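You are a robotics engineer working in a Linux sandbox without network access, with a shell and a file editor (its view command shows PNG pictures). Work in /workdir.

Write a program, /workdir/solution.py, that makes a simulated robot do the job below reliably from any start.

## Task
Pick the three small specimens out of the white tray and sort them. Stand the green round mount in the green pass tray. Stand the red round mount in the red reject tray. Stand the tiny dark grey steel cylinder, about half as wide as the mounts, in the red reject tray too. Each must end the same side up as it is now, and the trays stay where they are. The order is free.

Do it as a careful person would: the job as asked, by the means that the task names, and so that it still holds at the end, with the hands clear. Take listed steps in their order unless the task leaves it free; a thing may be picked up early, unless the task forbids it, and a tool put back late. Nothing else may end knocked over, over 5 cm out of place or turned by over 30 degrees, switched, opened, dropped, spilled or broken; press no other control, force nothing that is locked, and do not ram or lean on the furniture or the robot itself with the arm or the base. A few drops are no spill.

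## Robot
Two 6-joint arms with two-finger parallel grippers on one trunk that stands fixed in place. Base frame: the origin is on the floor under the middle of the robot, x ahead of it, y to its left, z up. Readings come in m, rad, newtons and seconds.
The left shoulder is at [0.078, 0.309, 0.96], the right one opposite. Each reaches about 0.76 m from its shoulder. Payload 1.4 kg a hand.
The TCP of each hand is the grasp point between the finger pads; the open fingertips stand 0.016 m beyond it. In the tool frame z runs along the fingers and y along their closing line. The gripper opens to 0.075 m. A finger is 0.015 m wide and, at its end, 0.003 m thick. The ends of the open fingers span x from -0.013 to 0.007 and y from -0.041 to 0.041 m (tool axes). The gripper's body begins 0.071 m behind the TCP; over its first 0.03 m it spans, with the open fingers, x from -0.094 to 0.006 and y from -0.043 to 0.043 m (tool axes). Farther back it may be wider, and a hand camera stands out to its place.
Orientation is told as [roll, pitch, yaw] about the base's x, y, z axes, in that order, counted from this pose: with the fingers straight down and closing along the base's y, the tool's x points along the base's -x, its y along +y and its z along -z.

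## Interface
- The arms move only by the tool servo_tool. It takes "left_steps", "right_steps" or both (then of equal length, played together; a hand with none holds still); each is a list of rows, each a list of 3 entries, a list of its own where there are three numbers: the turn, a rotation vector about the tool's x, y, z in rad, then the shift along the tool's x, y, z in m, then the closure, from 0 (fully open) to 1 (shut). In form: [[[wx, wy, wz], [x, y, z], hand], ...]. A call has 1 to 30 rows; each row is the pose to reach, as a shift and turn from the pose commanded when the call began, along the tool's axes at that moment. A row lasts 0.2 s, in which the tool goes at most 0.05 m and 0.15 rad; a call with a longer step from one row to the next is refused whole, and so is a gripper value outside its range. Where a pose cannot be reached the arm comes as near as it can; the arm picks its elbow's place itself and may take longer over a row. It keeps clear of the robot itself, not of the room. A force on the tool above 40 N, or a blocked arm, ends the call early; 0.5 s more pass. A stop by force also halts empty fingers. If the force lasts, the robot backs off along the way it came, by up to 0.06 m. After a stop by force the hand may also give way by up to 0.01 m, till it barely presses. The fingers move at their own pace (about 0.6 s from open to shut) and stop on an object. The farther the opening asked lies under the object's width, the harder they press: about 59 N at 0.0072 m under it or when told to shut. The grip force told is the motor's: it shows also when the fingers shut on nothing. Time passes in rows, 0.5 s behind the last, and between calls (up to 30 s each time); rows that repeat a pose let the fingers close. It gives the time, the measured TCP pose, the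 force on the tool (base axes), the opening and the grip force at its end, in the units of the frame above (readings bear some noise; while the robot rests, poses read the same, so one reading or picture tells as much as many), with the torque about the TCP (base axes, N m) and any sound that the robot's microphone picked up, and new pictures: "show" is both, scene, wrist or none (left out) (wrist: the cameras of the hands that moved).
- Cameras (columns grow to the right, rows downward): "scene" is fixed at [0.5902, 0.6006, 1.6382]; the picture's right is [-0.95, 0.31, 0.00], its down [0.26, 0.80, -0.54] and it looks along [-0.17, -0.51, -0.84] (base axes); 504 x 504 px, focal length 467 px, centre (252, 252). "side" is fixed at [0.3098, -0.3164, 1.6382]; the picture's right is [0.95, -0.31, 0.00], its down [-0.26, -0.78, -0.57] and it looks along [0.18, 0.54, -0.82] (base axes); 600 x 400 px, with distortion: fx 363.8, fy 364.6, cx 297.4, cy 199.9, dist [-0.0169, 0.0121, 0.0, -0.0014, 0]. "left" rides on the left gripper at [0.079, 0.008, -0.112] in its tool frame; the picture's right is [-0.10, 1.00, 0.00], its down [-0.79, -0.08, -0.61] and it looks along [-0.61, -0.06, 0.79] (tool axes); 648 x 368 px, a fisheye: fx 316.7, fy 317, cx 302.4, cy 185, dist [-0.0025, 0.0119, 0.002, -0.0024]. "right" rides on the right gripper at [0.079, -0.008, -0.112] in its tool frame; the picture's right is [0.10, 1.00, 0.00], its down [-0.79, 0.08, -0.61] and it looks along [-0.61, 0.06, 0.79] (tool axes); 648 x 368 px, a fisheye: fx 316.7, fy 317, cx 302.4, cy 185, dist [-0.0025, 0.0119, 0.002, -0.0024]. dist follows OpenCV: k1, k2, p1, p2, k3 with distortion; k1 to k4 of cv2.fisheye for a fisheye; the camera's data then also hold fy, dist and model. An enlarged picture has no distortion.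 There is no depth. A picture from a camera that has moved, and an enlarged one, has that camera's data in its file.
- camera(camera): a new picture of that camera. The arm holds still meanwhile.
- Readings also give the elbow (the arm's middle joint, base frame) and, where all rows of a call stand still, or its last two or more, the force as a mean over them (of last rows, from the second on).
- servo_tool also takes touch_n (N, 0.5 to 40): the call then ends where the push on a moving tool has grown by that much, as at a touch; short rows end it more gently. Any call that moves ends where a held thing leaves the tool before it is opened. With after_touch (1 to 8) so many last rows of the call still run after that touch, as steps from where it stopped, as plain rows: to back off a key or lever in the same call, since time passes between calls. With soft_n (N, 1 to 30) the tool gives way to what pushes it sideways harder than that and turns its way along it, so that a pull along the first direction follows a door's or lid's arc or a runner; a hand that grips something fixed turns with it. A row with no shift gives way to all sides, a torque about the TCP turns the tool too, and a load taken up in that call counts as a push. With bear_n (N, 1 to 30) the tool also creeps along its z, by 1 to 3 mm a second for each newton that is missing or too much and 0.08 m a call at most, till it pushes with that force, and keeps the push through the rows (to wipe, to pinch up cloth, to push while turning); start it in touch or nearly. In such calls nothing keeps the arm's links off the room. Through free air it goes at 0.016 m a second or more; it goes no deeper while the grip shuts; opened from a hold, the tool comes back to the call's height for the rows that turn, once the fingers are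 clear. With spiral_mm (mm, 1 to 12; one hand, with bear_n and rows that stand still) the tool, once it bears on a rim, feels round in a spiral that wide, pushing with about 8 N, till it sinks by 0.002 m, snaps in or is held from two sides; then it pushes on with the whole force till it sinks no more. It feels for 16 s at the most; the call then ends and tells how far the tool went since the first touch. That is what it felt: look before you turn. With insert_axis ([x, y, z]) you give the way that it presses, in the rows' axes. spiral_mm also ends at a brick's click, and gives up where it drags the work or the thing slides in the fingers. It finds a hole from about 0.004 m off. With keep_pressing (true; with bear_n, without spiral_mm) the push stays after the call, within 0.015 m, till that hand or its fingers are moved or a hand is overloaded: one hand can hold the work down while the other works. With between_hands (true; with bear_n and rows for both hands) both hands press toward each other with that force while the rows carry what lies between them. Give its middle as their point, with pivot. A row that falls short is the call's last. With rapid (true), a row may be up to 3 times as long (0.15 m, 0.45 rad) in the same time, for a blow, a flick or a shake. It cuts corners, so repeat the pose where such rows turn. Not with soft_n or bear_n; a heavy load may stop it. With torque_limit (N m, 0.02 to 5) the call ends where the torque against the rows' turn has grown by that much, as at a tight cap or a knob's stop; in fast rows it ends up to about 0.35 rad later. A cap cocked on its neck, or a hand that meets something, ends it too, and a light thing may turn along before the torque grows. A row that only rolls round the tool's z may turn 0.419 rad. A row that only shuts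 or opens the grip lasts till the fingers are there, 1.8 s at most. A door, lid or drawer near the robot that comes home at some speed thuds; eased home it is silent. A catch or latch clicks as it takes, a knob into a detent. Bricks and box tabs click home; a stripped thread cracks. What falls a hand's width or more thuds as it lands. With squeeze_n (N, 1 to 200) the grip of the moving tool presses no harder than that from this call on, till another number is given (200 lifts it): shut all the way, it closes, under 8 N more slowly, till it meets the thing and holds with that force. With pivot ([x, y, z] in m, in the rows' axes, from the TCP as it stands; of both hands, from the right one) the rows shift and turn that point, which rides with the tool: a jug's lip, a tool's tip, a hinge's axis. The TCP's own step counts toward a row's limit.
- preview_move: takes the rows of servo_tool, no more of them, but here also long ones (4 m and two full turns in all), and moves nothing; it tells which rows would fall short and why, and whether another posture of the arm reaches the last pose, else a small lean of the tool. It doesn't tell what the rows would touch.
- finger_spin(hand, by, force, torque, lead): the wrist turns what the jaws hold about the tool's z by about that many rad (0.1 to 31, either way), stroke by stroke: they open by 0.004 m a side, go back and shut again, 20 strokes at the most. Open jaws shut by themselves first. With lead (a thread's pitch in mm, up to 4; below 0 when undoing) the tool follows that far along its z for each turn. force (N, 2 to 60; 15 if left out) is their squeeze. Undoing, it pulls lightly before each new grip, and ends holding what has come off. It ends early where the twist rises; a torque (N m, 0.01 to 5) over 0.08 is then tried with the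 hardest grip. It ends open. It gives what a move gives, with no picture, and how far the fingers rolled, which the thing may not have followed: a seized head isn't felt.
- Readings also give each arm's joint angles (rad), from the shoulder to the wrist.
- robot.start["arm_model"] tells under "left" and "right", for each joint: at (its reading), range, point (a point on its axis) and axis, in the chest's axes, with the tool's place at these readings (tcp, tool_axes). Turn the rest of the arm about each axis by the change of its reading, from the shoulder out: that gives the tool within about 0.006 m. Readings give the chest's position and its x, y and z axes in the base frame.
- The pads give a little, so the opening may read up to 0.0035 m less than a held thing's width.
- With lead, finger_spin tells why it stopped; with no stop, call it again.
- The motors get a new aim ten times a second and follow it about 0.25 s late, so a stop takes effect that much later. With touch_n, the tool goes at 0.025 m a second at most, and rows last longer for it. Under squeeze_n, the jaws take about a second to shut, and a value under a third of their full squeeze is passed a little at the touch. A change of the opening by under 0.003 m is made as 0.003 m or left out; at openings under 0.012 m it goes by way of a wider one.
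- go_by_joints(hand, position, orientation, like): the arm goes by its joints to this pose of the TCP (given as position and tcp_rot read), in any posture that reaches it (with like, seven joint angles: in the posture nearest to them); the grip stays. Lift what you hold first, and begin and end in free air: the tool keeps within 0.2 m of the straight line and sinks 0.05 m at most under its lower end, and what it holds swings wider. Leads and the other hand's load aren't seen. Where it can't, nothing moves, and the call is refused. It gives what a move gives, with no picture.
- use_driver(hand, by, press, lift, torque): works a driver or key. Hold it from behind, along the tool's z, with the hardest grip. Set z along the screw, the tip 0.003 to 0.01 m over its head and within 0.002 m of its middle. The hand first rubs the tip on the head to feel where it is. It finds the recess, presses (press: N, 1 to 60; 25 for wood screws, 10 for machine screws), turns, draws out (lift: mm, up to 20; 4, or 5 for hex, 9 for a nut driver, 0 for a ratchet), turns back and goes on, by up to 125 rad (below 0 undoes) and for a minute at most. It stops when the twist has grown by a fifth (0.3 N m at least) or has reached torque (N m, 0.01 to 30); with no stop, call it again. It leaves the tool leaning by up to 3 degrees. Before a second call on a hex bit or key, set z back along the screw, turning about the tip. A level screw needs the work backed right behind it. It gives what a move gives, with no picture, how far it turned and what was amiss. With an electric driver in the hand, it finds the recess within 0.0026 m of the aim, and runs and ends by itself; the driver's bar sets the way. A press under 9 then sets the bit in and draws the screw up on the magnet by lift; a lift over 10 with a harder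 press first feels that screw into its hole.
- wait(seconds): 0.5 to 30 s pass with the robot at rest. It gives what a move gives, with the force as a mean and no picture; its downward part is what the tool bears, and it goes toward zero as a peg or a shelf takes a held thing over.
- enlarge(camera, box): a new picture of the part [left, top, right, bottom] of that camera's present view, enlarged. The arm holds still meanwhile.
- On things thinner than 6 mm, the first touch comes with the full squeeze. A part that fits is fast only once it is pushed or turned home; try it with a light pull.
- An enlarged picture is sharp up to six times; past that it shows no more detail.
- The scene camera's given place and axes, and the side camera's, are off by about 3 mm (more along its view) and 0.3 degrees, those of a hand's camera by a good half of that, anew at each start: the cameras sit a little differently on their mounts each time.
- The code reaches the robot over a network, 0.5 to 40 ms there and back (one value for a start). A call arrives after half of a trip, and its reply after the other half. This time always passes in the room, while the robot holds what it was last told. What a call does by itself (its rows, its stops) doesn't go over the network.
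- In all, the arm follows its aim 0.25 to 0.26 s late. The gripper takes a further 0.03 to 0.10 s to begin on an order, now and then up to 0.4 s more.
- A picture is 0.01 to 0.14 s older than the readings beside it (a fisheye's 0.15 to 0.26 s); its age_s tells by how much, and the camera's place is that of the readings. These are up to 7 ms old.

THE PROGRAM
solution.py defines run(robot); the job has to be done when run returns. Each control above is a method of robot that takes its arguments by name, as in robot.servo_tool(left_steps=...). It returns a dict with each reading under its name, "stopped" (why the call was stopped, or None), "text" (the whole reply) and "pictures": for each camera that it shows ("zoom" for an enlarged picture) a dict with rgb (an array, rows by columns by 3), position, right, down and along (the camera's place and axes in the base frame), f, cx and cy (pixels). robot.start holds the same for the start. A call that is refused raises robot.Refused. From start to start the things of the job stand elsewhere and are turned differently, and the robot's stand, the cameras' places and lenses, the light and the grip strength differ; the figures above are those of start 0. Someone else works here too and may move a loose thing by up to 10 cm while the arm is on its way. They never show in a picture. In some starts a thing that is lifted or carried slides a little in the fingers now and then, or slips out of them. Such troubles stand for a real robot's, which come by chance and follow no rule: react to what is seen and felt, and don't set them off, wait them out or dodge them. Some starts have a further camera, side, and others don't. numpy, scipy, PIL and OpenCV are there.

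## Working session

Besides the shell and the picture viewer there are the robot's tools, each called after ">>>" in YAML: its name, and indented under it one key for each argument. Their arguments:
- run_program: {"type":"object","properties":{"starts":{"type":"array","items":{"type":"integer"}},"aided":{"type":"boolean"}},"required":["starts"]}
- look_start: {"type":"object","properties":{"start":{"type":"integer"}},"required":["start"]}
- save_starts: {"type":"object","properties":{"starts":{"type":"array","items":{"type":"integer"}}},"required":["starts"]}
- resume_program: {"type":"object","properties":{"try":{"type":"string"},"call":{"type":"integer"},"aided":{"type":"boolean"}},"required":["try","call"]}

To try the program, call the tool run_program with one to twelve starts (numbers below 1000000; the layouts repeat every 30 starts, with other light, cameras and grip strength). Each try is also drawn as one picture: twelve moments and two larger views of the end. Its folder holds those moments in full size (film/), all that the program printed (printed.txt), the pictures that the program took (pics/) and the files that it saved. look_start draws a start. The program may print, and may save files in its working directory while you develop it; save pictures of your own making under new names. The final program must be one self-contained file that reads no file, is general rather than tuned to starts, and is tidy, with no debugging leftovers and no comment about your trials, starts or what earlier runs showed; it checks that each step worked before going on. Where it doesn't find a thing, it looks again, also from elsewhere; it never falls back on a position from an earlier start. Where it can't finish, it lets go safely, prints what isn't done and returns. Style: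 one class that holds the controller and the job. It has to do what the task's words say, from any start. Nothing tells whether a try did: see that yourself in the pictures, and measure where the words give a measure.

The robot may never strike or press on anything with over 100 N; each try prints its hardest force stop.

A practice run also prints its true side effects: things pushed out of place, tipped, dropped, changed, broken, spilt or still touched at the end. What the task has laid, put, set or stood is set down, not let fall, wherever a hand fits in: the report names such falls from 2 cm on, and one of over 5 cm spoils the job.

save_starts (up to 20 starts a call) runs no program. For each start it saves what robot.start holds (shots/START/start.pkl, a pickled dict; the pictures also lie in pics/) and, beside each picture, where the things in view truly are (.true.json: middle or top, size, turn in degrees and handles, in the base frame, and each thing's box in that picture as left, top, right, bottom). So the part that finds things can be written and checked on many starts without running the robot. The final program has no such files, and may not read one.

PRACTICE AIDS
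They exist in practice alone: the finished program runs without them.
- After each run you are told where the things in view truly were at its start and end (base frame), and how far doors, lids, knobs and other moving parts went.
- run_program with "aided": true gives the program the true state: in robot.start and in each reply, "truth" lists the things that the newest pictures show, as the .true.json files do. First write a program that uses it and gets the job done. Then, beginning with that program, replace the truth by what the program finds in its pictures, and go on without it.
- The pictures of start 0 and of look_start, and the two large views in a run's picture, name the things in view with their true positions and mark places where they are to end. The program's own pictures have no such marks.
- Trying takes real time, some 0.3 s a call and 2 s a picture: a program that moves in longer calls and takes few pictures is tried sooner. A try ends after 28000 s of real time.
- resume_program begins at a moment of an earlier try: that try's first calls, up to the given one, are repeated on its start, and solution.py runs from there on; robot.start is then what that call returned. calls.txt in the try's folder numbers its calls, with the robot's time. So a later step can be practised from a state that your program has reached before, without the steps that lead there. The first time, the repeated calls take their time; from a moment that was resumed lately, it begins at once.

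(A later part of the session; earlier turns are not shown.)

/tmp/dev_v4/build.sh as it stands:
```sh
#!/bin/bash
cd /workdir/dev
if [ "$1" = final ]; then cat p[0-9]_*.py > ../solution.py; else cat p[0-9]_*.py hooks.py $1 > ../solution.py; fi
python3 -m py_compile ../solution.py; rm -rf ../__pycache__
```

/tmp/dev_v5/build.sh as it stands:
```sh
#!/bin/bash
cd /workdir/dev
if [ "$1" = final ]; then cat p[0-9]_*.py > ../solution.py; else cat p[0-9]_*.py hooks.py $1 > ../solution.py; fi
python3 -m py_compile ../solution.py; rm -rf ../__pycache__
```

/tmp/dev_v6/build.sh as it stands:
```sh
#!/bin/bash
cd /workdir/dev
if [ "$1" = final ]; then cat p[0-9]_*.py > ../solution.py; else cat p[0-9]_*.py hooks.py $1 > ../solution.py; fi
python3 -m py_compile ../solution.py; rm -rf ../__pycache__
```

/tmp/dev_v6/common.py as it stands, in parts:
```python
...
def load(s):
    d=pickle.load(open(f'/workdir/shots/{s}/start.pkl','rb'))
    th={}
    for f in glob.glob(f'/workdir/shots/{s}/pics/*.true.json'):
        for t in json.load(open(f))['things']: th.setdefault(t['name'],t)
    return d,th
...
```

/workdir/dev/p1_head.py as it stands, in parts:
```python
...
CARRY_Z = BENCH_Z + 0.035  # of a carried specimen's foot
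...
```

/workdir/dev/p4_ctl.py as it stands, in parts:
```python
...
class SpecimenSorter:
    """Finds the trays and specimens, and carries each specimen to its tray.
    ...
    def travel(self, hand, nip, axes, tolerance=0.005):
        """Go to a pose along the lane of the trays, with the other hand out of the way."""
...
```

>>> run_program:
  starts: [59,58,35,37,72,51,53,55,56,57]
  aided: true

```text
start 59: the program ran to its end; ended at 143 s after 117 calls; force stops 0; side effects: none; picture: runs/021_start59/film.png
truly, at the start (base frame, m): etched resin mount middle [0.423, 0.33, 0.814], turned -61.0 degrees; green pass tray middle [0.463, -0.211, 0.811], turned 143.0 degrees; polished resin mount middle [0.477, 0.278, 0.814], turned -101.0 degrees; red reject tray middle [0.443, 0.061, 0.811], turned -95.0 degrees; bolt section middle [0.43, 0.228, 0.809], turned 180.0 degrees; spectrometer spark button middle [0.523, 0.2, 0.89], slid to -0.0 (shut 0.0, open 0.003); white mount tray middle [0.45, 0.278, 0.807], turned -90.0 degrees; spectrometer power switch middle [0.515, -0.02, 0.885], turned to 0.0 degrees (shut 0.0, open 70.0); second hardness bench drawer middle [0.54, 0.31, 0.665], slid to 0.0 (shut 0.0, open 0.38); spectrometer setting sample middle [0.47, 0.598, 0.807], turned -100.0 degrees
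truly, at the end (base frame, m): etched resin mount middle [0.444, -0.202, 0.814], turned -62.0 degrees; green pass tray middle [0.463, -0.211, 0.811], turned 143.0 degrees; polished resin mount middle [0.442, 0.027, 0.814], turned -102.0 degrees; red reject tray middle [0.443, 0.061, 0.811], turned -95.0 degrees; bolt section middle [0.446, 0.078, 0.809], turned -180.0 degrees; steel test disc middle [0.443, -0.588, 0.811], turned -93.0 degrees; spectrometer setting sample middle [0.47, 0.598, 0.807], turned -100.0 degrees; white mount tray middle [0.45, 0.278, 0.807], turned -90.0 degrees; steel test disc middle [0.443, -0.65, 0.811], turned -109.0 degrees; steel test disc middle [0.497, -0.588, 0.811], turned -106.0 degrees; blue disc tray middle [0.47, -0.65, 0.807], turned -90.0 degrees; steel test disc middle [0.497, -0.65, 0.811], turned -110.0 degrees; micro tester power switch middle [0.595, -0.47, 0.858], turned to 0.0 degrees (shut 0.0, open 70.0); steel test disc middle [0.443, -0.712, 0.811], turned -90.0 degrees; micro tester start button middle [0.603, -0.38, 0.865], slid to -0.0 (shut 0.0, open 0.003); spectrometer spark button middle [0.523, 0.2, 0.89], slid to -0.0 (shut 0.0, open 0.003)
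truly, parts that move: spectrometer spark button slides from 0 (shut) to 3 (open) mm: -0 at the start, -0 to -0 on the way, -0 at the end; spectrometer power switch turns from 0 (shut) to 70 (open) degrees: 0 at the start, 0 to 0 on the way, 0 at the end; second hardness bench drawer slides from 0 (shut) to 380 (open) mm: 0 at the start, 0 to 0 on the way, 0 at the end; micro tester power switch turns from 0 (shut) to 70 (open) degrees: 0 at the start, 0 to 0 on the way, 0 at the end; micro tester start button slides from 0 (shut) to 3 (open) mm: -0 at the start, -0 to -0 on the way, -0 at the end; third hardness bench drawer slides from 0 (shut) to 380 (open) mm: 0 at the start, 0 to 0 on the way, 0 at the end

start 58: the program ran to its end; ended at 141 s after 127 calls; force stops 0; side effects: none; picture: runs/021_start58/film.png
truly, at the start (base frame, m): etched resin mount middle [0.423, 0.322, 0.814], turned -61.0 degrees; green pass tray middle [0.483, -0.218, 0.811], turned 97.0 degrees; polished resin mount middle [0.477, 0.27, 0.814], turned -101.0 degrees; red reject tray middle [0.471, 0.08, 0.811], turned 86.0 degrees; bolt section middle [0.43, 0.22, 0.809], turned -180.0 degrees; spectrometer power switch middle [0.515, -0.07, 0.885], turned to 0.0 degrees (shut 0.0, open 70.0); spectrometer setting sample middle [0.47, 0.59, 0.807], turned -100.0 degrees; spectrometer spark button middle [0.523, 0.15, 0.89], slid to -0.0 (shut 0.0, open 0.003); white mount tray middle [0.45, 0.27, 0.807], turned -90.0 degrees
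truly, at the end (base frame, m): etched resin mount middle [0.464, -0.191, 0.814], turned -62.0 degrees; green pass tray middle [0.483, -0.218, 0.811], turned 97.0 degrees; polished resin mount middle [0.47, 0.047, 0.814], turned -102.0 degrees; red reject tray middle [0.471, 0.08, 0.811], turned 86.0 degrees; bolt section middle [0.475, 0.096, 0.809], turned -180.0 degrees; spectrometer setting sample middle [0.47, 0.59, 0.807], turned -100.0 degrees; white mount tray middle [0.45, 0.27, 0.807], turned -90.0 degrees; steel test disc middle [0.443, -0.638, 0.811], turned -93.0 degrees; steel test disc middle [0.497, -0.638, 0.811], turned -106.0 degrees; micro tester start button middle [0.603, -0.43, 0.865], slid to -0.0 (shut 0.0, open 0.003); micro tester power switch middle [0.595, -0.52, 0.858], turned to 0.0 degrees (shut 0.0, open 70.0); steel test disc middle [0.443, -0.7, 0.811], turned -109.0 degrees; blue disc tray middle [0.47, -0.7, 0.807], turned -90.0 degrees; steel test disc middle [0.497, -0.7, 0.811], turned -110.0 degrees; spectrometer spark button middle [0.523, 0.15, 0.89], slid to -0.0 (shut 0.0, open 0.003); steel test disc middle [0.443, -0.762, 0.811], turned -90.0 degrees
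truly, parts that move: spectrometer power switch turns from 0 (shut) to 70 (open) degrees: 0 at the start, 0 to 0 on the way, 0 at the end; spectrometer spark button slides from 0 (shut) to 3 (open) mm: -0 at the start, -0 to -0 on the way, -0 at the end; second hardness bench drawer slides from 0 (shut) to 380 (open) mm: 0 at the start, 0 to 0 on the way, 0 at the end; microscope picture button slides from 0 (shut) to 3 (open) mm: -0 at the start, -0 to -0 on the way, -0 at the end; micro tester start button slides from 0 (shut) to 3 (open) mm: -0 at the start, -0 to -0 on the way, -0 at the end; micro tester power switch turns from 0 (shut) to 70 (open) degrees: 0 at the start, 0 to 0 on the way, 0 at the end; third hardness bench drawer slides from 0 (shut) to 380 (open) mm: 0 at the start, 0 to 0 on the way, 0 at the end

start 35: the program ran to its end; ended at 195 s after 153 calls; force stops 0; side effects: none; picture: runs/021_start35/film.png
truly, at the start (base frame, m): etched resin mount middle [0.473, 0.285, 0.814], turned -61.0 degrees; green pass tray middle [0.57, -0.261, 0.811], turned 38.0 degrees; polished resin mount middle [0.527, 0.233, 0.814], turned -101.0 degrees; red reject tray middle [0.485, 0.019, 0.811], turned -26.0 degrees; bolt section middle [0.48, 0.183, 0.809], turned -180.0 degrees; spectrometer power switch middle [0.565, -0.07, 0.885], turned to 0.0 degrees (shut 0.0, open 70.0); spectrometer setting sample middle [0.52, 0.553, 0.807], turned -100.0 degrees; spectrometer spark button middle [0.573, 0.15, 0.89], slid to -0.0 (shut 0.0, open 0.003); white mount tray middle [0.5, 0.233, 0.807], turned -90.0 degrees
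truly, at the end (base frame, m): etched resin mount middle [0.571, -0.26, 0.814], turned -31.0 degrees; green pass tray middle [0.57, -0.261, 0.811], turned 38.0 degrees; polished resin mount middle [0.503, -0.006, 0.814], turned -101.0 degrees; red reject tray middle [0.485, 0.019, 0.811], turned -26.0 degrees; bolt section middle [0.466, 0.024, 0.809], turned 179.0 degrees; spectrometer setting sample middle [0.52, 0.553, 0.807], turned -100.0 degrees; steel test disc middle [0.493, -0.638, 0.811], turned -93.0 degrees; white mount tray middle [0.5, 0.233, 0.807], turned -90.0 degrees; steel test disc middle [0.547, -0.638, 0.811], turned -106.0 degrees; steel test disc middle [0.493, -0.7, 0.811], turned -109.0 degrees; blue disc tray middle [0.52, -0.7, 0.807], turned -90.0 degrees; micro tester power switch middle [0.645, -0.52, 0.858], turned to 0.0 degrees (shut 0.0, open 70.0); micro tester start button middle [0.653, -0.43, 0.865], slid to -0.0 (shut 0.0, open 0.003); steel test disc middle [0.547, -0.7, 0.811], turned -110.0 degrees; steel test disc middle [0.493, -0.762, 0.811], turned -90.0 degrees; spectrometer spark button middle [0.573, 0.15, 0.89], slid to -0.0 (shut 0.0, open 0.003)
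truly, parts that move: spectrometer power switch turns from 0 (shut) to 70 (open) degrees: 0 at the start, 0 to 0 on the way, 0 at the end; spectrometer spark button slides from 0 (shut) to 3 (open) mm: -0 at the start, -0 to -0 on the way, -0 at the end; micro tester start button slides from 0 (shut) to 3 (open) mm: -0 at the start, -0 to -0 on the way, -0 at the end; micro tester power switch turns from 0 (shut) to 70 (open) degrees: 0 at the start, 0 to 0 on the way, 0 at the end; second hardness bench drawer slides from 0 (shut) to 380 (open) mm: 0 at the start, 0 to 0 on the way, 0 at the end; spark stand clamp lever turns from -4 (shut) to 100 (open) degrees: 100 at the start, 100 to 100 on the way, 100 at the end; third hardness bench drawer slides from 0 (shut) to 380 (open) mm: 0 at the start, 0 to 0 on the way, 0 at the end; diamond plunger slides from 0 (shut) to 35 (open) mm: 0 at the start, 0 to 0 on the way, 0 at the end

start 37: the program ran to its end; ended at 144 s after 114 calls; force stops 0; side effects: none; picture: runs/021_start37/film.png
truly, at the start (base frame, m): etched resin mount middle [0.423, 0.336, 0.814], turned -61.0 degrees; green pass tray middle [0.446, -0.21, 0.811], turned 129.0 degrees; polished resin mount middle [0.477, 0.284, 0.814], turned -101.0 degrees; red reject tray middle [0.435, 0.001, 0.811], turned 155.0 degrees; bolt section middle [0.43, 0.234, 0.809], turned 180.0 degrees; white mount tray middle [0.45, 0.284, 0.807], turned -90.0 degrees; spectrometer spark button middle [0.523, 0.2, 0.89], slid to -0.0 (shut 0.0, open 0.003); spectrometer power switch middle [0.515, -0.02, 0.885], turned to 0.0 degrees (shut 0.0, open 70.0); second hardness bench drawer middle [0.54, 0.31, 0.665], slid to 0.0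 (shut 0.0, open 0.38); spectrometer setting sample middle [0.47, 0.604, 0.807], turned -100.0 degrees
truly, at the end (base frame, m): etched resin mount middle [0.435, -0.194, 0.814], turned -61.0 degrees; green pass tray middle [0.446, -0.21, 0.811], turned 129.0 degrees; polished resin mount middle [0.453, -0.023, 0.814], turned -102.0 degrees; red reject tray middle [0.435, 0.001, 0.811], turned 155.0 degrees; bolt section middle [0.414, 0.007, 0.809], turned 180.0 degrees; steel test disc middle [0.443, -0.588, 0.811], turned -93.0 degrees; white mount tray middle [0.45, 0.284, 0.807], turned -90.0 degrees; spectrometer setting sample middle [0.47, 0.604, 0.807], turned -100.0 degrees; steel test disc middle [0.443, -0.65, 0.811], turned -109.0 degrees; steel test disc middle [0.497, -0.588, 0.811], turned -106.0 degrees; blue disc tray middle [0.47, -0.65, 0.807], turned -90.0 degrees; steel test disc middle [0.497, -0.65, 0.811], turned -110.0 degrees; micro tester power switch middle [0.595, -0.47, 0.858], turned to 0.0 degrees (shut 0.0, open 70.0); steel test disc middle [0.443, -0.712, 0.811], turned -90.0 degrees; spectrometer spark button middle [0.523, 0.2, 0.89], slid to -0.0 (shut 0.0, open 0.003); micro tester start button middle [0.603, -0.38, 0.865], slid to -0.0 (shut 0.0, open 0.003)
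truly, parts that move: spectrometer spark button slides from 0 (shut) to 3 (open) mm: -0 at the start, -0 to -0 on the way, -0 at the end; spectrometer power switch turns from 0 (shut) to 70 (open) degrees: 0 at the start, 0 to 0 on the way, 0 at the end; second hardness bench drawer slides from 0 (shut) to 380 (open) mm: 0 at the start, 0 to 0 on the way, 0 at the end; micro tester power switch turns from 0 (shut) to 70 (open) degrees: 0 at the start, 0 to 0 on the way, 0 at the end; micro tester start button slides from 0 (shut) to 3 (open) mm: -0 at the start, -0 to -0 on the way, -0 at the end; third hardness bench drawer slides from 0 (shut) to 380 (open) mm: 0 at the start, 0 to 0 on the way, 0 at the end

start 72: the program ran to its end; ended at 153 s after 137 calls; force stops 0; side effects: none; picture: runs/021_start72/film.png
truly, at the start (base frame, m): etched resin mount middle [0.423, 0.341, 0.814], turned -61.0 degrees; green pass tray middle [0.452, -0.204, 0.811], turned 32.0 degrees; polished resin mount middle [0.477, 0.289, 0.814], turned -101.0 degrees; red reject tray middle [0.435, 0.091, 0.811], turned 76.0 degrees; bolt section middle [0.43, 0.239, 0.809], turned 180.0 degrees; spectrometer power switch middle [0.515, -0.07, 0.885], turned to 0.0 degrees (shut 0.0, open 70.0); white mount tray middle [0.45, 0.289, 0.807], turned -90.0 degrees; spectrometer spark button middle [0.523, 0.15, 0.89], slid to -0.0 (shut 0.0, open 0.003); spectrometer setting sample middle [0.47, 0.609, 0.807], turned -100.0 degrees; second hardness bench drawer middle [0.54, 0.26, 0.665], slid to 0.0 (shut 0.0, open 0.38)
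truly, at the end (base frame, m): etched resin mount middle [0.44, -0.198, 0.814], turned -94.0 degrees; green pass tray middle [0.452, -0.204, 0.811], turned 32.0 degrees; polished resin mount middle [0.436, 0.106, 0.814], turned -101.0 degrees; red reject tray middle [0.435, 0.091, 0.811], turned 76.0 degrees; bolt section middle [0.426, 0.064, 0.809], turned -180.0 degrees; white mount tray middle [0.45, 0.289, 0.807], turned -90.0 degrees; spectrometer setting sample middle [0.47, 0.609, 0.807], turned -100.0 degrees; steel test disc middle [0.443, -0.638, 0.811], turned -93.0 degrees; steel test disc middle [0.497, -0.638, 0.811], turned -106.0 degrees; micro tester start button middle [0.603, -0.43, 0.865], slid to -0.0 (shut 0.0, open 0.003); micro tester power switch middle [0.595, -0.52, 0.858], turned to 0.0 degrees (shut 0.0, open 70.0); steel test disc middle [0.443, -0.7, 0.811], turned -109.0 degrees; blue disc tray middle [0.47, -0.7, 0.807], turned -90.0 degrees; steel test disc middle [0.497, -0.7, 0.811], turned -110.0 degrees; steel test disc middle [0.443, -0.762, 0.811], turned -90.0 degrees; spectrometer spark button middle [0.523, 0.15, 0.89], slid to -0.0 (shut 0.0, open 0.003)
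truly, parts that move: spectrometer power switch turns from 0 (shut) to 70 (open) degrees: 0 at the start, 0 to 0 on the way, 0 at the end; spectrometer spark button slides from 0 (shut) to 3 (open) mm: -0 at the start, -0 to -0 on the way, -0 at the end; second hardness bench drawer slides from 0 (shut) to 380 (open) mm: 0 at the start, 0 to 0 on the way, 0 at the end; microscope picture button slides from 0 (shut) to 3 (open) mm: -0 at the start, -0 to -0 on the way, -0 at the end; micro tester start button slides from 0 (shut) to 3 (open) mm: -0 at the start, -0 to -0 on the way, -0 at the end; micro tester power switch turns from 0 (shut) to 70 (open) degrees: 0 at the start, 0 to 0 on the way, 0 at the end; third hardness bench drawer slides from 0 (shut) to 380 (open) mm: 0 at the start, 0 to 0 on the way, 0 at the end
Trouble: the green mount is not where it was.

start 51: the program ran to its end; ended at 146 s after 119 calls; force stops 0; side effects: none; picture: runs/021_start51/film.png
truly, at the start (base frame, m): etched resin mount middle [0.473, 0.397, 0.814], turned -61.0 degrees; green pass tray middle [0.502, -0.1, 0.811], turned 3.0 degrees; polished resin mount middle [0.527, 0.345, 0.814], turned -101.0 degrees; red reject tray middle [0.524, 0.126, 0.811], turned -91.0 degrees; bolt section middle [0.48, 0.295, 0.809], turned 180.0 degrees; spectrometer power switch middle [0.565, -0.07, 0.885], turned to 0.0 degrees (shut 0.0, open 70.0); spectrometer spark button middle [0.573, 0.15, 0.89], slid to -0.0 (shut 0.0, open 0.003); spectrometer setting sample middle [0.52, 0.665, 0.807], turned -100.0 degrees; white mount tray middle [0.5, 0.345, 0.807], turned -90.0 degrees
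truly, at the end (base frame, m): etched resin mount middle [0.494, -0.093, 0.814], turned -152.0 degrees; green pass tray middle [0.502, -0.1, 0.811], turned 3.0 degrees; polished resin mount middle [0.524, 0.092, 0.814], turned -102.0 degrees; red reject tray middle [0.524, 0.126, 0.811], turned -91.0 degrees; bolt section middle [0.525, 0.143, 0.809], turned 180.0 degrees; white mount tray middle [0.5, 0.345, 0.807], turned -90.0 degrees; steel test disc middle [0.493, -0.638, 0.811], turned -93.0 degrees; spectrometer setting sample middle [0.52, 0.665, 0.807], turned -100.0 degrees; steel test disc middle [0.547, -0.638, 0.811], turned -106.0 degrees; steel test disc middle [0.493, -0.7, 0.811], turned -109.0 degrees; blue disc tray middle [0.52, -0.7, 0.807], turned -90.0 degrees; micro tester start button middle [0.653, -0.43, 0.865], slid to -0.0 (shut 0.0, open 0.003); micro tester power switch middle [0.645, -0.52, 0.858], turned to 0.0 degrees (shut 0.0, open 70.0); steel test disc middle [0.547, -0.7, 0.811], turned -110.0 degrees; steel test disc middle [0.493, -0.762, 0.811], turned -90.0 degrees; spectrometer spark button middle [0.573, 0.15, 0.89], slid to -0.0 (shut 0.0, open 0.003)
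truly, parts that move: spectrometer power switch turns from 0 (shut) to 70 (open) degrees: 0 at the start, 0 to 0 on the way, 0 at the end; spectrometer spark button slides from 0 (shut) to 3 (open) mm: -0 at the start, -0 to -0 on the way, -0 at the end; micro tester start button slides from 0 (shut) to 3 (open) mm: -0 at the start, -0 to -0 on the way, -0 at the end; micro tester power switch turns from 0 (shut) to 70 (open) degrees: 0 at the start, 0 to 0 on the way, 0 at the end; second hardness bench drawer slides from 0 (shut) to 380 (open) mm: 0 at the start, 0 to 0 on the way, 0 at the end; microscope picture button slides from 0 (shut) to 3 (open) mm: -0 at the start, -0 to -0 on the way, -0 at the end; microscope focus dial turns from 0 (shut) to 240 (open) degrees: 0 at the start, 0 to 0 on the way, 0 at the end; third hardness bench drawer slides from 0 (shut) to 380 (open) mm: 0 at the start, 0 to 0 on the way, 0 at the end

start 53: the program ran to its end; ended at 145 s after 129 calls; force stops 0; side effects: none; picture: runs/021_start53/film.png
truly, at the start (base frame, m): etched resin mount middle [0.423, 0.379, 0.814], turned -61.0 degrees; green pass tray middle [0.434, -0.167, 0.811], turned 157.0 degrees; polished resin mount middle [0.477, 0.327, 0.814], turned -101.0 degrees; red reject tray middle [0.445, 0.05, 0.811], turned 103.0 degrees; bolt section middle [0.43, 0.277, 0.809], turned 180.0 degrees; white mount tray middle [0.45, 0.327, 0.807], turned -90.0 degrees; spectrometer spark button middle [0.523, 0.2, 0.89], slid to -0.0 (shut 0.0, open 0.003); spectrometer power switch middle [0.515, -0.02, 0.885], turned to 0.0 degrees (shut 0.0, open 70.0); second hardness bench drawer middle [0.54, 0.31, 0.665], slid to 0.0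 (shut 0.0, open 0.38); spectrometer setting sample middle [0.47, 0.647, 0.807], turned -100.0 degrees
truly, at the end (base frame, m): etched resin mount middle [0.411, -0.162, 0.814], turned -46.0 degrees; green pass tray middle [0.434, -0.167, 0.811], turned 157.0 degrees; polished resin mount middle [0.444, 0.016, 0.814], turned -102.0 degrees; red reject tray middle [0.445, 0.05, 0.811], turned 103.0 degrees; bolt section middle [0.437, 0.065, 0.809], turned -180.0 degrees; white mount tray middle [0.45, 0.327, 0.807], turned -90.0 degrees; steel test disc middle [0.443, -0.588, 0.811], turned -93.0 degrees; steel test disc middle [0.443, -0.65, 0.811], turned -109.0 degrees; steel test disc middle [0.497, -0.588, 0.811], turned -106.0 degrees; spectrometer setting sample middle [0.47, 0.647, 0.807], turned -100.0 degrees; blue disc tray middle [0.47, -0.65, 0.807], turned -90.0 degrees; steel test disc middle [0.497, -0.65, 0.811], turned -110.0 degrees; micro tester power switch middle [0.595, -0.47, 0.858], turned to 0.0 degrees (shut 0.0, open 70.0); spectrometer spark button middle [0.523, 0.2, 0.89], slid to -0.0 (shut 0.0, open 0.003); steel test disc middle [0.443, -0.712, 0.811], turned -90.0 degrees; micro tester start button middle [0.603, -0.38, 0.865], slid to -0.0 (shut 0.0, open 0.003)
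truly, parts that move: spectrometer spark button slides from 0 (shut) to 3 (open) mm: -0 at the start, -0 to -0 on the way, -0 at the end; spectrometer power switch turns from 0 (shut) to 70 (open) degrees: 0 at the start, 0 to 0 on the way, 0 at the end; second hardness bench drawer slides from 0 (shut) to 380 (open) mm: 0 at the start, 0 to 0 on the way, 0 at the end; micro tester power switch turns from 0 (shut) to 70 (open) degrees: 0 at the start, 0 to 0 on the way, 0 at the end; micro tester start button slides from 0 (shut) to 3 (open) mm: -0 at the start, -0 to -0 on the way, -0 at the end; third hardness bench drawer slides from 0 (shut) to 380 (open) mm: 0 at the start, 0 to 0 on the way, 0 at the end

start 55: the program ran to its end; ended at 147 s after 119 calls; force stops 0; side effects: none; picture: runs/021_start55/film.png
truly, at the start (base frame, m): etched resin mount middle [0.523, 0.018, 0.814], turned -61.0 degrees; green pass tray middle [0.536, -0.54, 0.811], turned -9.0 degrees; polished resin mount middle [0.577, -0.034, 0.814], turned -101.0 degrees; red reject tray middle [0.576, -0.275, 0.811], turned -18.0 degrees; bolt section middle [0.53, -0.084, 0.809], turned 180.0 degrees; spectrometer setting sample middle [0.57, 0.286, 0.807], turned -100.0 degrees; spectrometer power switch middle [0.615, -0.12, 0.885], turned to 0.0 degrees (shut 0.0, open 70.0); white mount tray middle [0.55, -0.034, 0.807], turned -90.0 degrees; spectrometer spark button middle [0.623, 0.1, 0.89], slid to -0.0 (shut 0.0, open 0.003)
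truly, at the end (base frame, m): etched resin mount middle [0.536, -0.541, 0.814], turned -122.0 degrees; green pass tray middle [0.536, -0.54, 0.811], turned -9.0 degrees; polished resin mount middle [0.597, -0.284, 0.814], turned -101.0 degrees; red reject tray middle [0.576, -0.275, 0.811], turned -18.0 degrees; bolt section middle [0.549, -0.264, 0.809], turned 180.0 degrees; spectrometer setting sample middle [0.57, 0.286, 0.807], turned -100.0 degrees; steel test disc middle [0.543, -0.688, 0.811], turned -93.0 degrees; steel test disc middle [0.597, -0.688, 0.811], turned -106.0 degrees; steel test disc middle [0.543, -0.75, 0.811], turned -109.0 degrees; micro tester start button middle [0.703, -0.48, 0.865], slid to -0.0 (shut 0.0, open 0.003)
truly, parts that move: spectrometer power switch turns from 0 (shut) to 70 (open) degrees: 0 at the start, 0 to 0 on the way, 0 at the end; spectrometer spark button slides from 0 (shut) to 3 (open) mm: -0 at the start, -0 to -0 on the way, -0 at the end; second hardness bench drawer slides from 0 (shut) to 380 (open) mm: 0 at the start, 0 to 0 on the way, 0 at the end; third hardness bench drawer slides from 0 (shut) to 380 (open) mm: 0 at the start, 0 to 0 on the way, 0 at the end; micro tester start button slides from 0 (shut) to 3 (open) mm: -0 at the start, -0 to -0 on the way, -0 at the end; micro tester power switch turns from 0 (shut) to 70 (open) degrees: 0 at the start, 0 to 0 on the way, 0 at the end; diamond plunger slides from 0 (shut) to 35 (open) mm: 0 at the start, 0 to 0 on the way, 0 at the end; micro tester turret lever turns from 0 (shut) to 60 (open) degrees: 0 at the start, 0 to 0 on the way, 0 at the end

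start 56: the program ran to its end; ended at 157 s after 135 calls; force stops 0; side effects: none; picture: runs/021_start56/film.png
truly, at the start (base frame, m): etched resin mount middle [0.423, 0.316, 0.814], turned -61.0 degrees; green pass tray middle [0.468, -0.211, 0.811], turned 4.0 degrees; polished resin mount middle [0.477, 0.264, 0.814], turned -101.0 degrees; red reject tray middle [0.426, 0.079, 0.811], turned 172.0 degrees; bolt section middle [0.43, 0.214, 0.809], turned 180.0 degrees; white mount tray middle [0.45, 0.264, 0.807], turned -90.0 degrees; spectrometer spark button middle [0.523, 0.15, 0.89], slid to -0.0 (shut 0.0, open 0.003); spectrometer power switch middle [0.515, -0.07, 0.885], turned to 0.0 degrees (shut 0.0, open 70.0); spectrometer setting sample middle [0.47, 0.584, 0.807], turned -100.0 degrees; second hardness bench drawer middle [0.54, 0.26, 0.665], slid to 0.0 (shut 0.0, open 0.38); spark stand clamp lever middle [0.773, 0.33, 1.107], turned to 100.0 degrees (shut -4.0, open 100.0)
truly, at the end (base frame, m): etched resin mount middle [0.443, -0.204, 0.814], turned -105.0 degrees; green pass tray middle [0.468, -0.211, 0.811], turned 4.0 degrees; polished resin mount middle [0.445, 0.074, 0.814], turned -102.0 degrees; red reject tray middle [0.426, 0.079, 0.811], turned 172.0 degrees; bolt section middle [0.399, 0.076, 0.809], turned 180.0 degrees; spectrometer setting sample middle [0.47, 0.584, 0.807], turned -100.0 degrees; steel test disc middle [0.443, -0.638, 0.811], turned -93.0 degrees; white mount tray middle [0.45, 0.264, 0.807], turned -90.0 degrees; steel test disc middle [0.497, -0.638, 0.811], turned -106.0 degrees; steel test disc middle [0.443, -0.7, 0.811], turned -109.0 degrees; micro tester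 start button middle [0.603, -0.43, 0.865], slid to -0.0 (shut 0.0, open 0.003); micro tester power switch middle [0.595, -0.52, 0.858], turned to 0.0 degrees (shut 0.0, open 70.0); blue disc tray middle [0.47, -0.7, 0.807], turned -90.0 degrees; steel test disc middle [0.497, -0.7, 0.811], turned -110.0 degrees; steel test disc middle [0.443, -0.762, 0.811], turned -90.0 degrees; spectrometer spark button middle [0.523, 0.15, 0.89], slid to -0.0 (shut 0.0, open 0.003)
truly, parts that move: spectrometer spark button slides from 0 (shut) to 3 (open) mm: -0 at the start, -0 to -0 on the way, -0 at the end; spectrometer power switch turns from 0 (shut) to 70 (open) degrees: 0 at the start, 0 to 0 on the way, 0 at the end; second hardness bench drawer slides from 0 (shut) to 380 (open) mm: 0 at the start, 0 to 0 on the way, 0 at the end; spark stand clamp lever turns from -4 (shut) to 100 (open) degrees: 100 at the start, 100 to 100 on the way, 100 at the end; micro tester start button slides from 0 (shut) to 3 (open) mm: -0 at the start, -0 to -0 on the way, -0 at the end; micro tester power switch turns from 0 (shut) to 70 (open) degrees: 0 at the start, 0 to 0 on the way, 0 at the end; third hardness bench drawer slides from 0 (shut) to 380 (open) mm: 0 at the start, 0 to 0 on the way, 0 at the end
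Trouble: the green mount is not where it was.

start 57: the program ran to its end; ended at 150 s after 139 calls; force stops 0; side effects: none; picture: runs/021_start57/film.png
truly, at the start (base frame, m): etched resin mount middle [0.423, 0.404, 0.814], turned -61.0 degrees; green pass tray middle [0.418, -0.044, 0.811], turned -84.0 degrees; polished resin mount middle [0.477, 0.352, 0.814], turned -101.0 degrees; red reject tray middle [0.438, 0.14, 0.811], turned 179.0 degrees; bolt section middle [0.43, 0.302, 0.809], turned 180.0 degrees; spectrometer power switch middle [0.515, -0.02, 0.885], turned to 0.0 degrees (shut 0.0, open 70.0); spectrometer spark button middle [0.523, 0.2, 0.89], slid to -0.0 (shut 0.0, open 0.003); spectrometer setting sample middle [0.47, 0.672, 0.807], turned -100.0 degrees; white mount tray middle [0.45, 0.352, 0.807], turned -90.0 degrees
truly, at the end (base frame, m): etched resin mount middle [0.414, -0.049, 0.814], turned -17.0 degrees; green pass tray middle [0.418, -0.044, 0.811], turned -84.0 degrees; polished resin mount middle [0.458, 0.136, 0.814], turned -100.0 degrees; red reject tray middle [0.438, 0.14, 0.811], turned 179.0 degrees; bolt section middle [0.413, 0.137, 0.809], turned -180.0 degrees; white mount tray middle [0.45, 0.352, 0.807], turned -90.0 degrees; steel test disc middle [0.443, -0.588, 0.811], turned -93.0 degrees; steel test disc middle [0.497, -0.588, 0.811], turned -106.0 degrees; steel test disc middle [0.443, -0.65, 0.811], turned -109.0 degrees; blue disc tray middle [0.47, -0.65, 0.807], turned -90.0 degrees; spectrometer setting sample middle [0.47, 0.672, 0.807], turned -100.0 degrees; micro tester power switch middle [0.595, -0.47, 0.858], turned to 0.0 degrees (shut 0.0,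 open 70.0); steel test disc middle [0.497, -0.65, 0.811], turned -110.0 degrees; micro tester start button middle [0.603, -0.38, 0.865], slid to -0.0 (shut 0.0, open 0.003); steel test disc middle [0.443, -0.712, 0.811], turned -90.0 degrees; spectrometer spark button middle [0.523, 0.2, 0.89], slid to -0.0 (shut 0.0, open 0.003)
truly, parts that move: spectrometer power switch turns from 0 (shut) to 70 (open) degrees: 0 at the start, 0 to 0 on the way, 0 at the end; spectrometer spark button slides from 0 (shut) to 3 (open) mm: -0 at the start, -0 to -0 on the way, -0 at the end; second hardness bench drawer slides from 0 (shut) to 380 (open) mm: 0 at the start, 0 to 0 on the way, 0 at the end; micro tester power switch turns from 0 (shut) to 70 (open) degrees: 0 at the start, 0 to 0 on the way, 0 at the end; micro tester start button slides from 0 (shut) to 3 (open) mm: -0 at the start, -0 to -0 on the way, -0 at the end; third hardness bench drawer slides from 0 (shut) to 380 (open) mm: 0 at the start, 0 to 0 on the way, 0 at the end
Trouble: the red mount is not where it was.
```

```bash
cd /workdir/dev; cp p?_*.py hooks.py /tmp/ ; mkdir -p /tmp/dev_v7; cp p?_*.py hooks.py /tmp/dev_v7/; python3 chk.py 021
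```

```text
021_start35 reg z [0, 1, 1, 0, -1, -2, 1, 3] tilt 0.9 xy 4 mz [-2, 0, -2, 0, -3, 1, -4, 0]
     carry [44, 43, 37, 42, 42, 35, 38, 42] top 45 trays 0.0 mm setdowns 4 picks 4
021_start37 reg z [2, 1, 0, 1, 1, 3] tilt 0.7 xy 1 mz [-2, 0, -2, 0, -3, 0]
     carry [42, 41, 45, 46, 38, 40, 46] top 46 trays 0.0 mm setdowns 3 picks 3
021_start51 reg z [-8, 1, 0, 2, 0, 3] tilt 0.7 xy 8 mz [-1, 0, 0, -1, -3, 0]
     carry [42, 44, 45, 44, 47, 39, 39, 43] top 47 trays 0.0 mm setdowns 3 picks 3
021_start53 reg z [2, 0, 1, 1, 2, 2] tilt 0.9 xy 5 mz [-2, 0, -2, 1, -3, 0]
     carry [42, 43, 41, 42, 43, 36, 40, 43] top 43 trays 0.0 mm setdowns 3 picks 3
021_start55 reg z [-10, 0, 1, 2, 0, 4] tilt 1.2 xy 3 mz [-2, 0, -3, 0, -4, -2]
     carry [38, 41, 48, 45, 36, 48] top 48 trays 0.0 mm setdowns 3 picks 3
021_start56 reg z [10, 1, 1, 0, 0, 1, 2] tilt 0.6 xy 2 mz [-2, 0, -1, 0, -2, 0]
     carry [39, 43, 44, 38, 40, 43] top 45 trays 0.0 mm setdowns 3 picks 3
021_start57 reg z [-4, 0, 1, 2, -1, 0, 2] tilt 0.6 xy 4 mz [-2, 0, -1, 0, -2, 0]
     carry [41, 39, 42, 45, 39, 41, 44] top 45 trays 0.0 mm setdowns 3 picks 3
021_start58 reg z [10, 1, 1, 4, 0, 4] tilt 0.7 xy 6 mz [-2, 0, -3, 1, -5, 1]
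     carry [43, 44, 41, 40, 36, 38, 44] top 44 trays 0.0 mm setdowns 3 picks 3
021_start59 reg z [16, 0, 2, -2, 2, 2] tilt 0.4 xy 5 mz [-2, 0, -2, 1, -1, 0]
     carry [43, 46, 43, 47, 39, 40, 44] top 47 trays 0.0 mm setdowns 3 picks 3
021_start72 reg z [-7, 2, -1, 0, 0, 1, 3] tilt 0.8 xy 3 mz [0, -1, -1, 0, -2, 0]
     carry [43, 45, 44, 45, 40, 41, 45] top 45 trays 0.0 mm setdowns 3 picks 3
```

```bash
cd /workdir/dev; cat x_slip.py; cat > x_height.py <<'E'


# ---- experiment: a wrong height just before the first set-down of each specimen
_sd = SpecimenSorter.set_down; _DONE = set()
def _bad(self, hand, foot, grip):
    name = hand.load.name
    if name not in _DONE:
        _DONE.add(name)
        self.travel(hand, np.r_[foot[:2], CARRY_Z + hand.grip.lift], grip.arrival)
        hand.errors[8] += {'steel cylinder': 0.016, 'green mount': 0.022, 'red mount': -0.028}[name]
        tr = self.travel; self.travel = lambda *a: None
        try: return _sd(self, hand, foot, grip)
        finally: del self.travel
    return _sd(self, hand, foot, grip)
SpecimenSorter.set_down = _bad
E
./build.sh x_height.py
```

```text
# experiment: one specimen is let fall on a rim on its way; the program has to recover
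TN={'steel cylinder':'bolt section','red mount':'polished resin mount','green mount':'etched resin mount'}
_place=SpecimenSorter.place
def _slip(self,hand):
    if not hasattr(self,'rng'):
        self.rng=np.random.default_rng(int(abs(self.robot.start['left_position'][0])*1e6+abs(self.robot.start['right_position'][1])*1e5)+SEED)
        self.victim=list(SPECIMENS)[self.rng.integers(3)]
    if hand.load.name!=self.victim: return _place(self,hand)
    self.victim=None; rng=self.rng
    c=self.destination(hand,hand.load,hand.grip); a=self.true_pose(hand)[0]; b=np.r_[min(c.foot[0],self.tray_under(c.foot).foot[0]-0.03),c.foot[1],CARRY_Z+hand.grip.lift]
    a[0]=min(a[0],self.lane_x); a[2]=b[2]; P=np.linspace(a,b,200); r=hand.load.shape[0]/2
    d=np.min([abs(outside(t,P)+0.002) for t in self.trays()],axis=0)
    ok=np.flatnonzero(d<0.6*r)
    if not len(ok): self.victim=hand.load.name; return _place(self,hand)
    p=P[rng.choice(ok)]; u=(b-a)/np.linalg.norm(b-a)
    self.travel(hand,p-0.012*u,tool_axes(0,-hand.grip.lean,0),0.003)
    load=hand.load; hand.load=None; hand.gap=0.06; self.send(hand,0.04*u,speed=0.08,pause=3); hand.load=load; hand.gap=0
    _LOG.append(f'PRINT DROP {load.name} at {_f(p)}')
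    self.send(hand,np.zeros(3),pause=5)
SpecimenSorter.place=_slip
_find=SpecimenSorter.find
def _find2(self,name):
    try: _find(self,name)
    finally:
        for _,_,o in _REC[::-1][:6]:
            tr=[t for t in (o.get('truth') or []) if t['name']==TN[name]] if isinstance(o,dict) else []
            if tr: _LOG.append(f"PRINT TRUTH { {k:v for k,v in tr[0].items() if k not in('box','name','boxes','size')} }"); break
SpecimenSorter.find=_find2
SEED=2
```

>>> run_program:
  starts: [29,34]
  aided: true

```text
start 29: the program ran to its end; ended at 190 s after 154 calls; force stops 0; side effects: none; picture: runs/022_start29/film.png
truly, at the start (base frame, m): etched resin mount middle [0.423, 0.33, 0.814], turned -61.0 degrees; green pass tray middle [0.463, -0.211, 0.811], turned 143.0 degrees; polished resin mount middle [0.477, 0.278, 0.814], turned -101.0 degrees; red reject tray middle [0.443, 0.061, 0.811], turned -95.0 degrees; bolt section middle [0.43, 0.228, 0.809], turned 180.0 degrees; spectrometer power switch middle [0.515, -0.02, 0.885], turned to 0.0 degrees (shut 0.0, open 70.0); spectrometer setting sample middle [0.47, 0.598, 0.807], turned -100.0 degrees; spectrometer spark button middle [0.523, 0.2, 0.89], slid to -0.0 (shut 0.0, open 0.003); white mount tray middle [0.45, 0.278, 0.807], turned -90.0 degrees
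truly, at the end (base frame, m): etched resin mount middle [0.441, -0.203, 0.814], turned -169.0 degrees; green pass tray middle [0.463, -0.211, 0.811], turned 143.0 degrees; polished resin mount middle [0.454, 0.08, 0.814], turned -101.0 degrees; red reject tray middle [0.451, 0.056, 0.811], turned -97.0 degrees; bolt section middle [0.443, 0.034, 0.809], turned -180.0 degrees; steel test disc middle [0.443, -0.588, 0.811], turned -93.0 degrees; white mount tray middle [0.45, 0.277, 0.807], turned -90.0 degrees; spectrometer setting sample middle [0.47, 0.598, 0.807], turned -100.0 degrees; steel test disc middle [0.443, -0.65, 0.811], turned -109.0 degrees; steel test disc middle [0.497, -0.588, 0.811], turned -106.0 degrees; blue disc tray middle [0.47, -0.65, 0.807], turned -90.0 degrees; steel test disc middle [0.497, -0.65, 0.811], turned -110.0 degrees; micro tester power switch middle [0.595, -0.47, 0.858], turned to 0.0 degrees (shut 0.0, open 70.0); steel test disc middle [0.443, -0.712, 0.811], turned -90.0 degrees; micro tester start button middle [0.603, -0.38, 0.865], slid to -0.0 (shut 0.0, open 0.003); spectrometer spark button middle [0.523, 0.2, 0.89], slid to -0.0 (shut 0.0, open 0.003)
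truly, parts that move: spectrometer power switch turns from 0 (shut) to 70 (open) degrees: 0 at the start, 0 to 0 on the way, 0 at the end; spectrometer spark button slides from 0 (shut) to 3 (open) mm: -0 at the start, -0 to -0 on the way, -0 at the end; second hardness bench drawer slides from 0 (shut) to 380 (open) mm: 0 at the start, 0 to 0 on the way, 0 at the end; micro tester power switch turns from 0 (shut) to 70 (open) degrees: 0 at the start, 0 to 0 on the way, 0 at the end; micro tester start button slides from 0 (shut) to 3 (open) mm: -0 at the start, -0 to -0 on the way, -0 at the end; third hardness bench drawer slides from 0 (shut) to 380 (open) mm: 0 at the start, 0 to 0 on the way, 0 at the end

start 34: the program ran to its end; ended at 214 s after 173 calls; force stops 0; side effects: none; picture: runs/022_start34/film.png
truly, at the start (base frame, m): etched resin mount middle [0.423, 0.119, 0.814], turned -61.0 degrees; green pass tray middle [0.504, -0.389, 0.811], turned 129.0 degrees; polished resin mount middle [0.477, 0.067, 0.814], turned -101.0 degrees; red reject tray middle [0.446, -0.113, 0.811], turned -13.0 degrees; bolt section middle [0.43, 0.017, 0.809], turned 180.0 degrees; white mount tray middle [0.45, 0.067, 0.807], turned -90.0 degrees; spectrometer spark button middle [0.523, 0.15, 0.89], slid to -0.0 (shut 0.0, open 0.003); spectrometer power switch middle [0.515, -0.07, 0.885], turned to 0.0 degrees (shut 0.0, open 70.0); spectrometer setting sample middle [0.47, 0.387, 0.807], turned -100.0 degrees; micro tester start button middle [0.603, -0.43, 0.865], slid to -0.0 (shut 0.0, open 0.003); second hardness bench drawer middle [0.54, 0.26, 0.665], slid to 0.0 (shut 0.0, open 0.38); third hardness bench drawer middle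 [0.54, -0.36, 0.665], slid to 0.0 (shut 0.0, open 0.38); micro tester power switch middle [0.595, -0.52, 0.858], turned to 0.0 degrees (shut 0.0, open 70.0)
truly, at the end (base frame, m): etched resin mount middle [0.495, -0.391, 0.814], turned -108.0 degrees; green pass tray middle [0.504, -0.389, 0.811], turned 129.0 degrees; polished resin mount middle [0.466, -0.112, 0.814], turned -101.0 degrees; red reject tray middle [0.446, -0.113, 0.811], turned -13.0 degrees; bolt section middle [0.418, -0.106, 0.809], turned 180.0 degrees; spectrometer setting sample middle [0.47, 0.387, 0.807], turned -100.0 degrees; steel test disc middle [0.443, -0.638, 0.811], turned -93.0 degrees; steel test disc middle [0.497, -0.638, 0.811], turned -106.0 degrees; micro tester start button middle [0.603, -0.43, 0.865], slid to -0.0 (shut 0.0, open 0.003); steel test disc middle [0.443, -0.7, 0.811], turned -109.0 degrees; micro tester power switch middle [0.595, -0.52, 0.858], turned to 0.0 degrees (shut 0.0, open 70.0); blue disc tray middle [0.47, -0.7, 0.807], turned -90.0 degrees; steel test disc middle [0.497, -0.7, 0.811], turned -110.0 degrees; spectrometer spark button middle [0.523, 0.15, 0.89], slid to -0.0 (shut 0.0, open 0.003); steel test disc middle [0.443, -0.762, 0.811], turned -90.0 degrees; third hardness bench drawer middle [0.54, -0.36, 0.665], slid to 0.0 (shut 0.0, open 0.38)
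truly, parts that move: spectrometer spark button slides from 0 (shut) to 3 (open) mm: -0 at the start, -0 to -0 on the way, -0 at the end; spectrometer power switch turns from 0 (shut) to 70 (open) degrees: 0 at the start, 0 to 0 on the way, 0 at the end; micro tester start button slides from 0 (shut) to 3 (open) mm: -0 at the start, -0 to -0 on the way, -0 at the end; second hardness bench drawer slides from 0 (shut) to 380 (open) mm: 0 at the start, 0 to 0 on the way, 0 at the end; third hardness bench drawer slides from 0 (shut) to 380 (open) mm: 0 at the start, 0 to 0 on the way, 0 at the end; micro tester power switch turns from 0 (shut) to 70 (open) degrees: 0 at the start, 0 to 0 on the way, 0 at the end; diamond plunger slides from 0 (shut) to 35 (open) mm: 0 at the start, 0 to 0 on the way, 0 at the end
```

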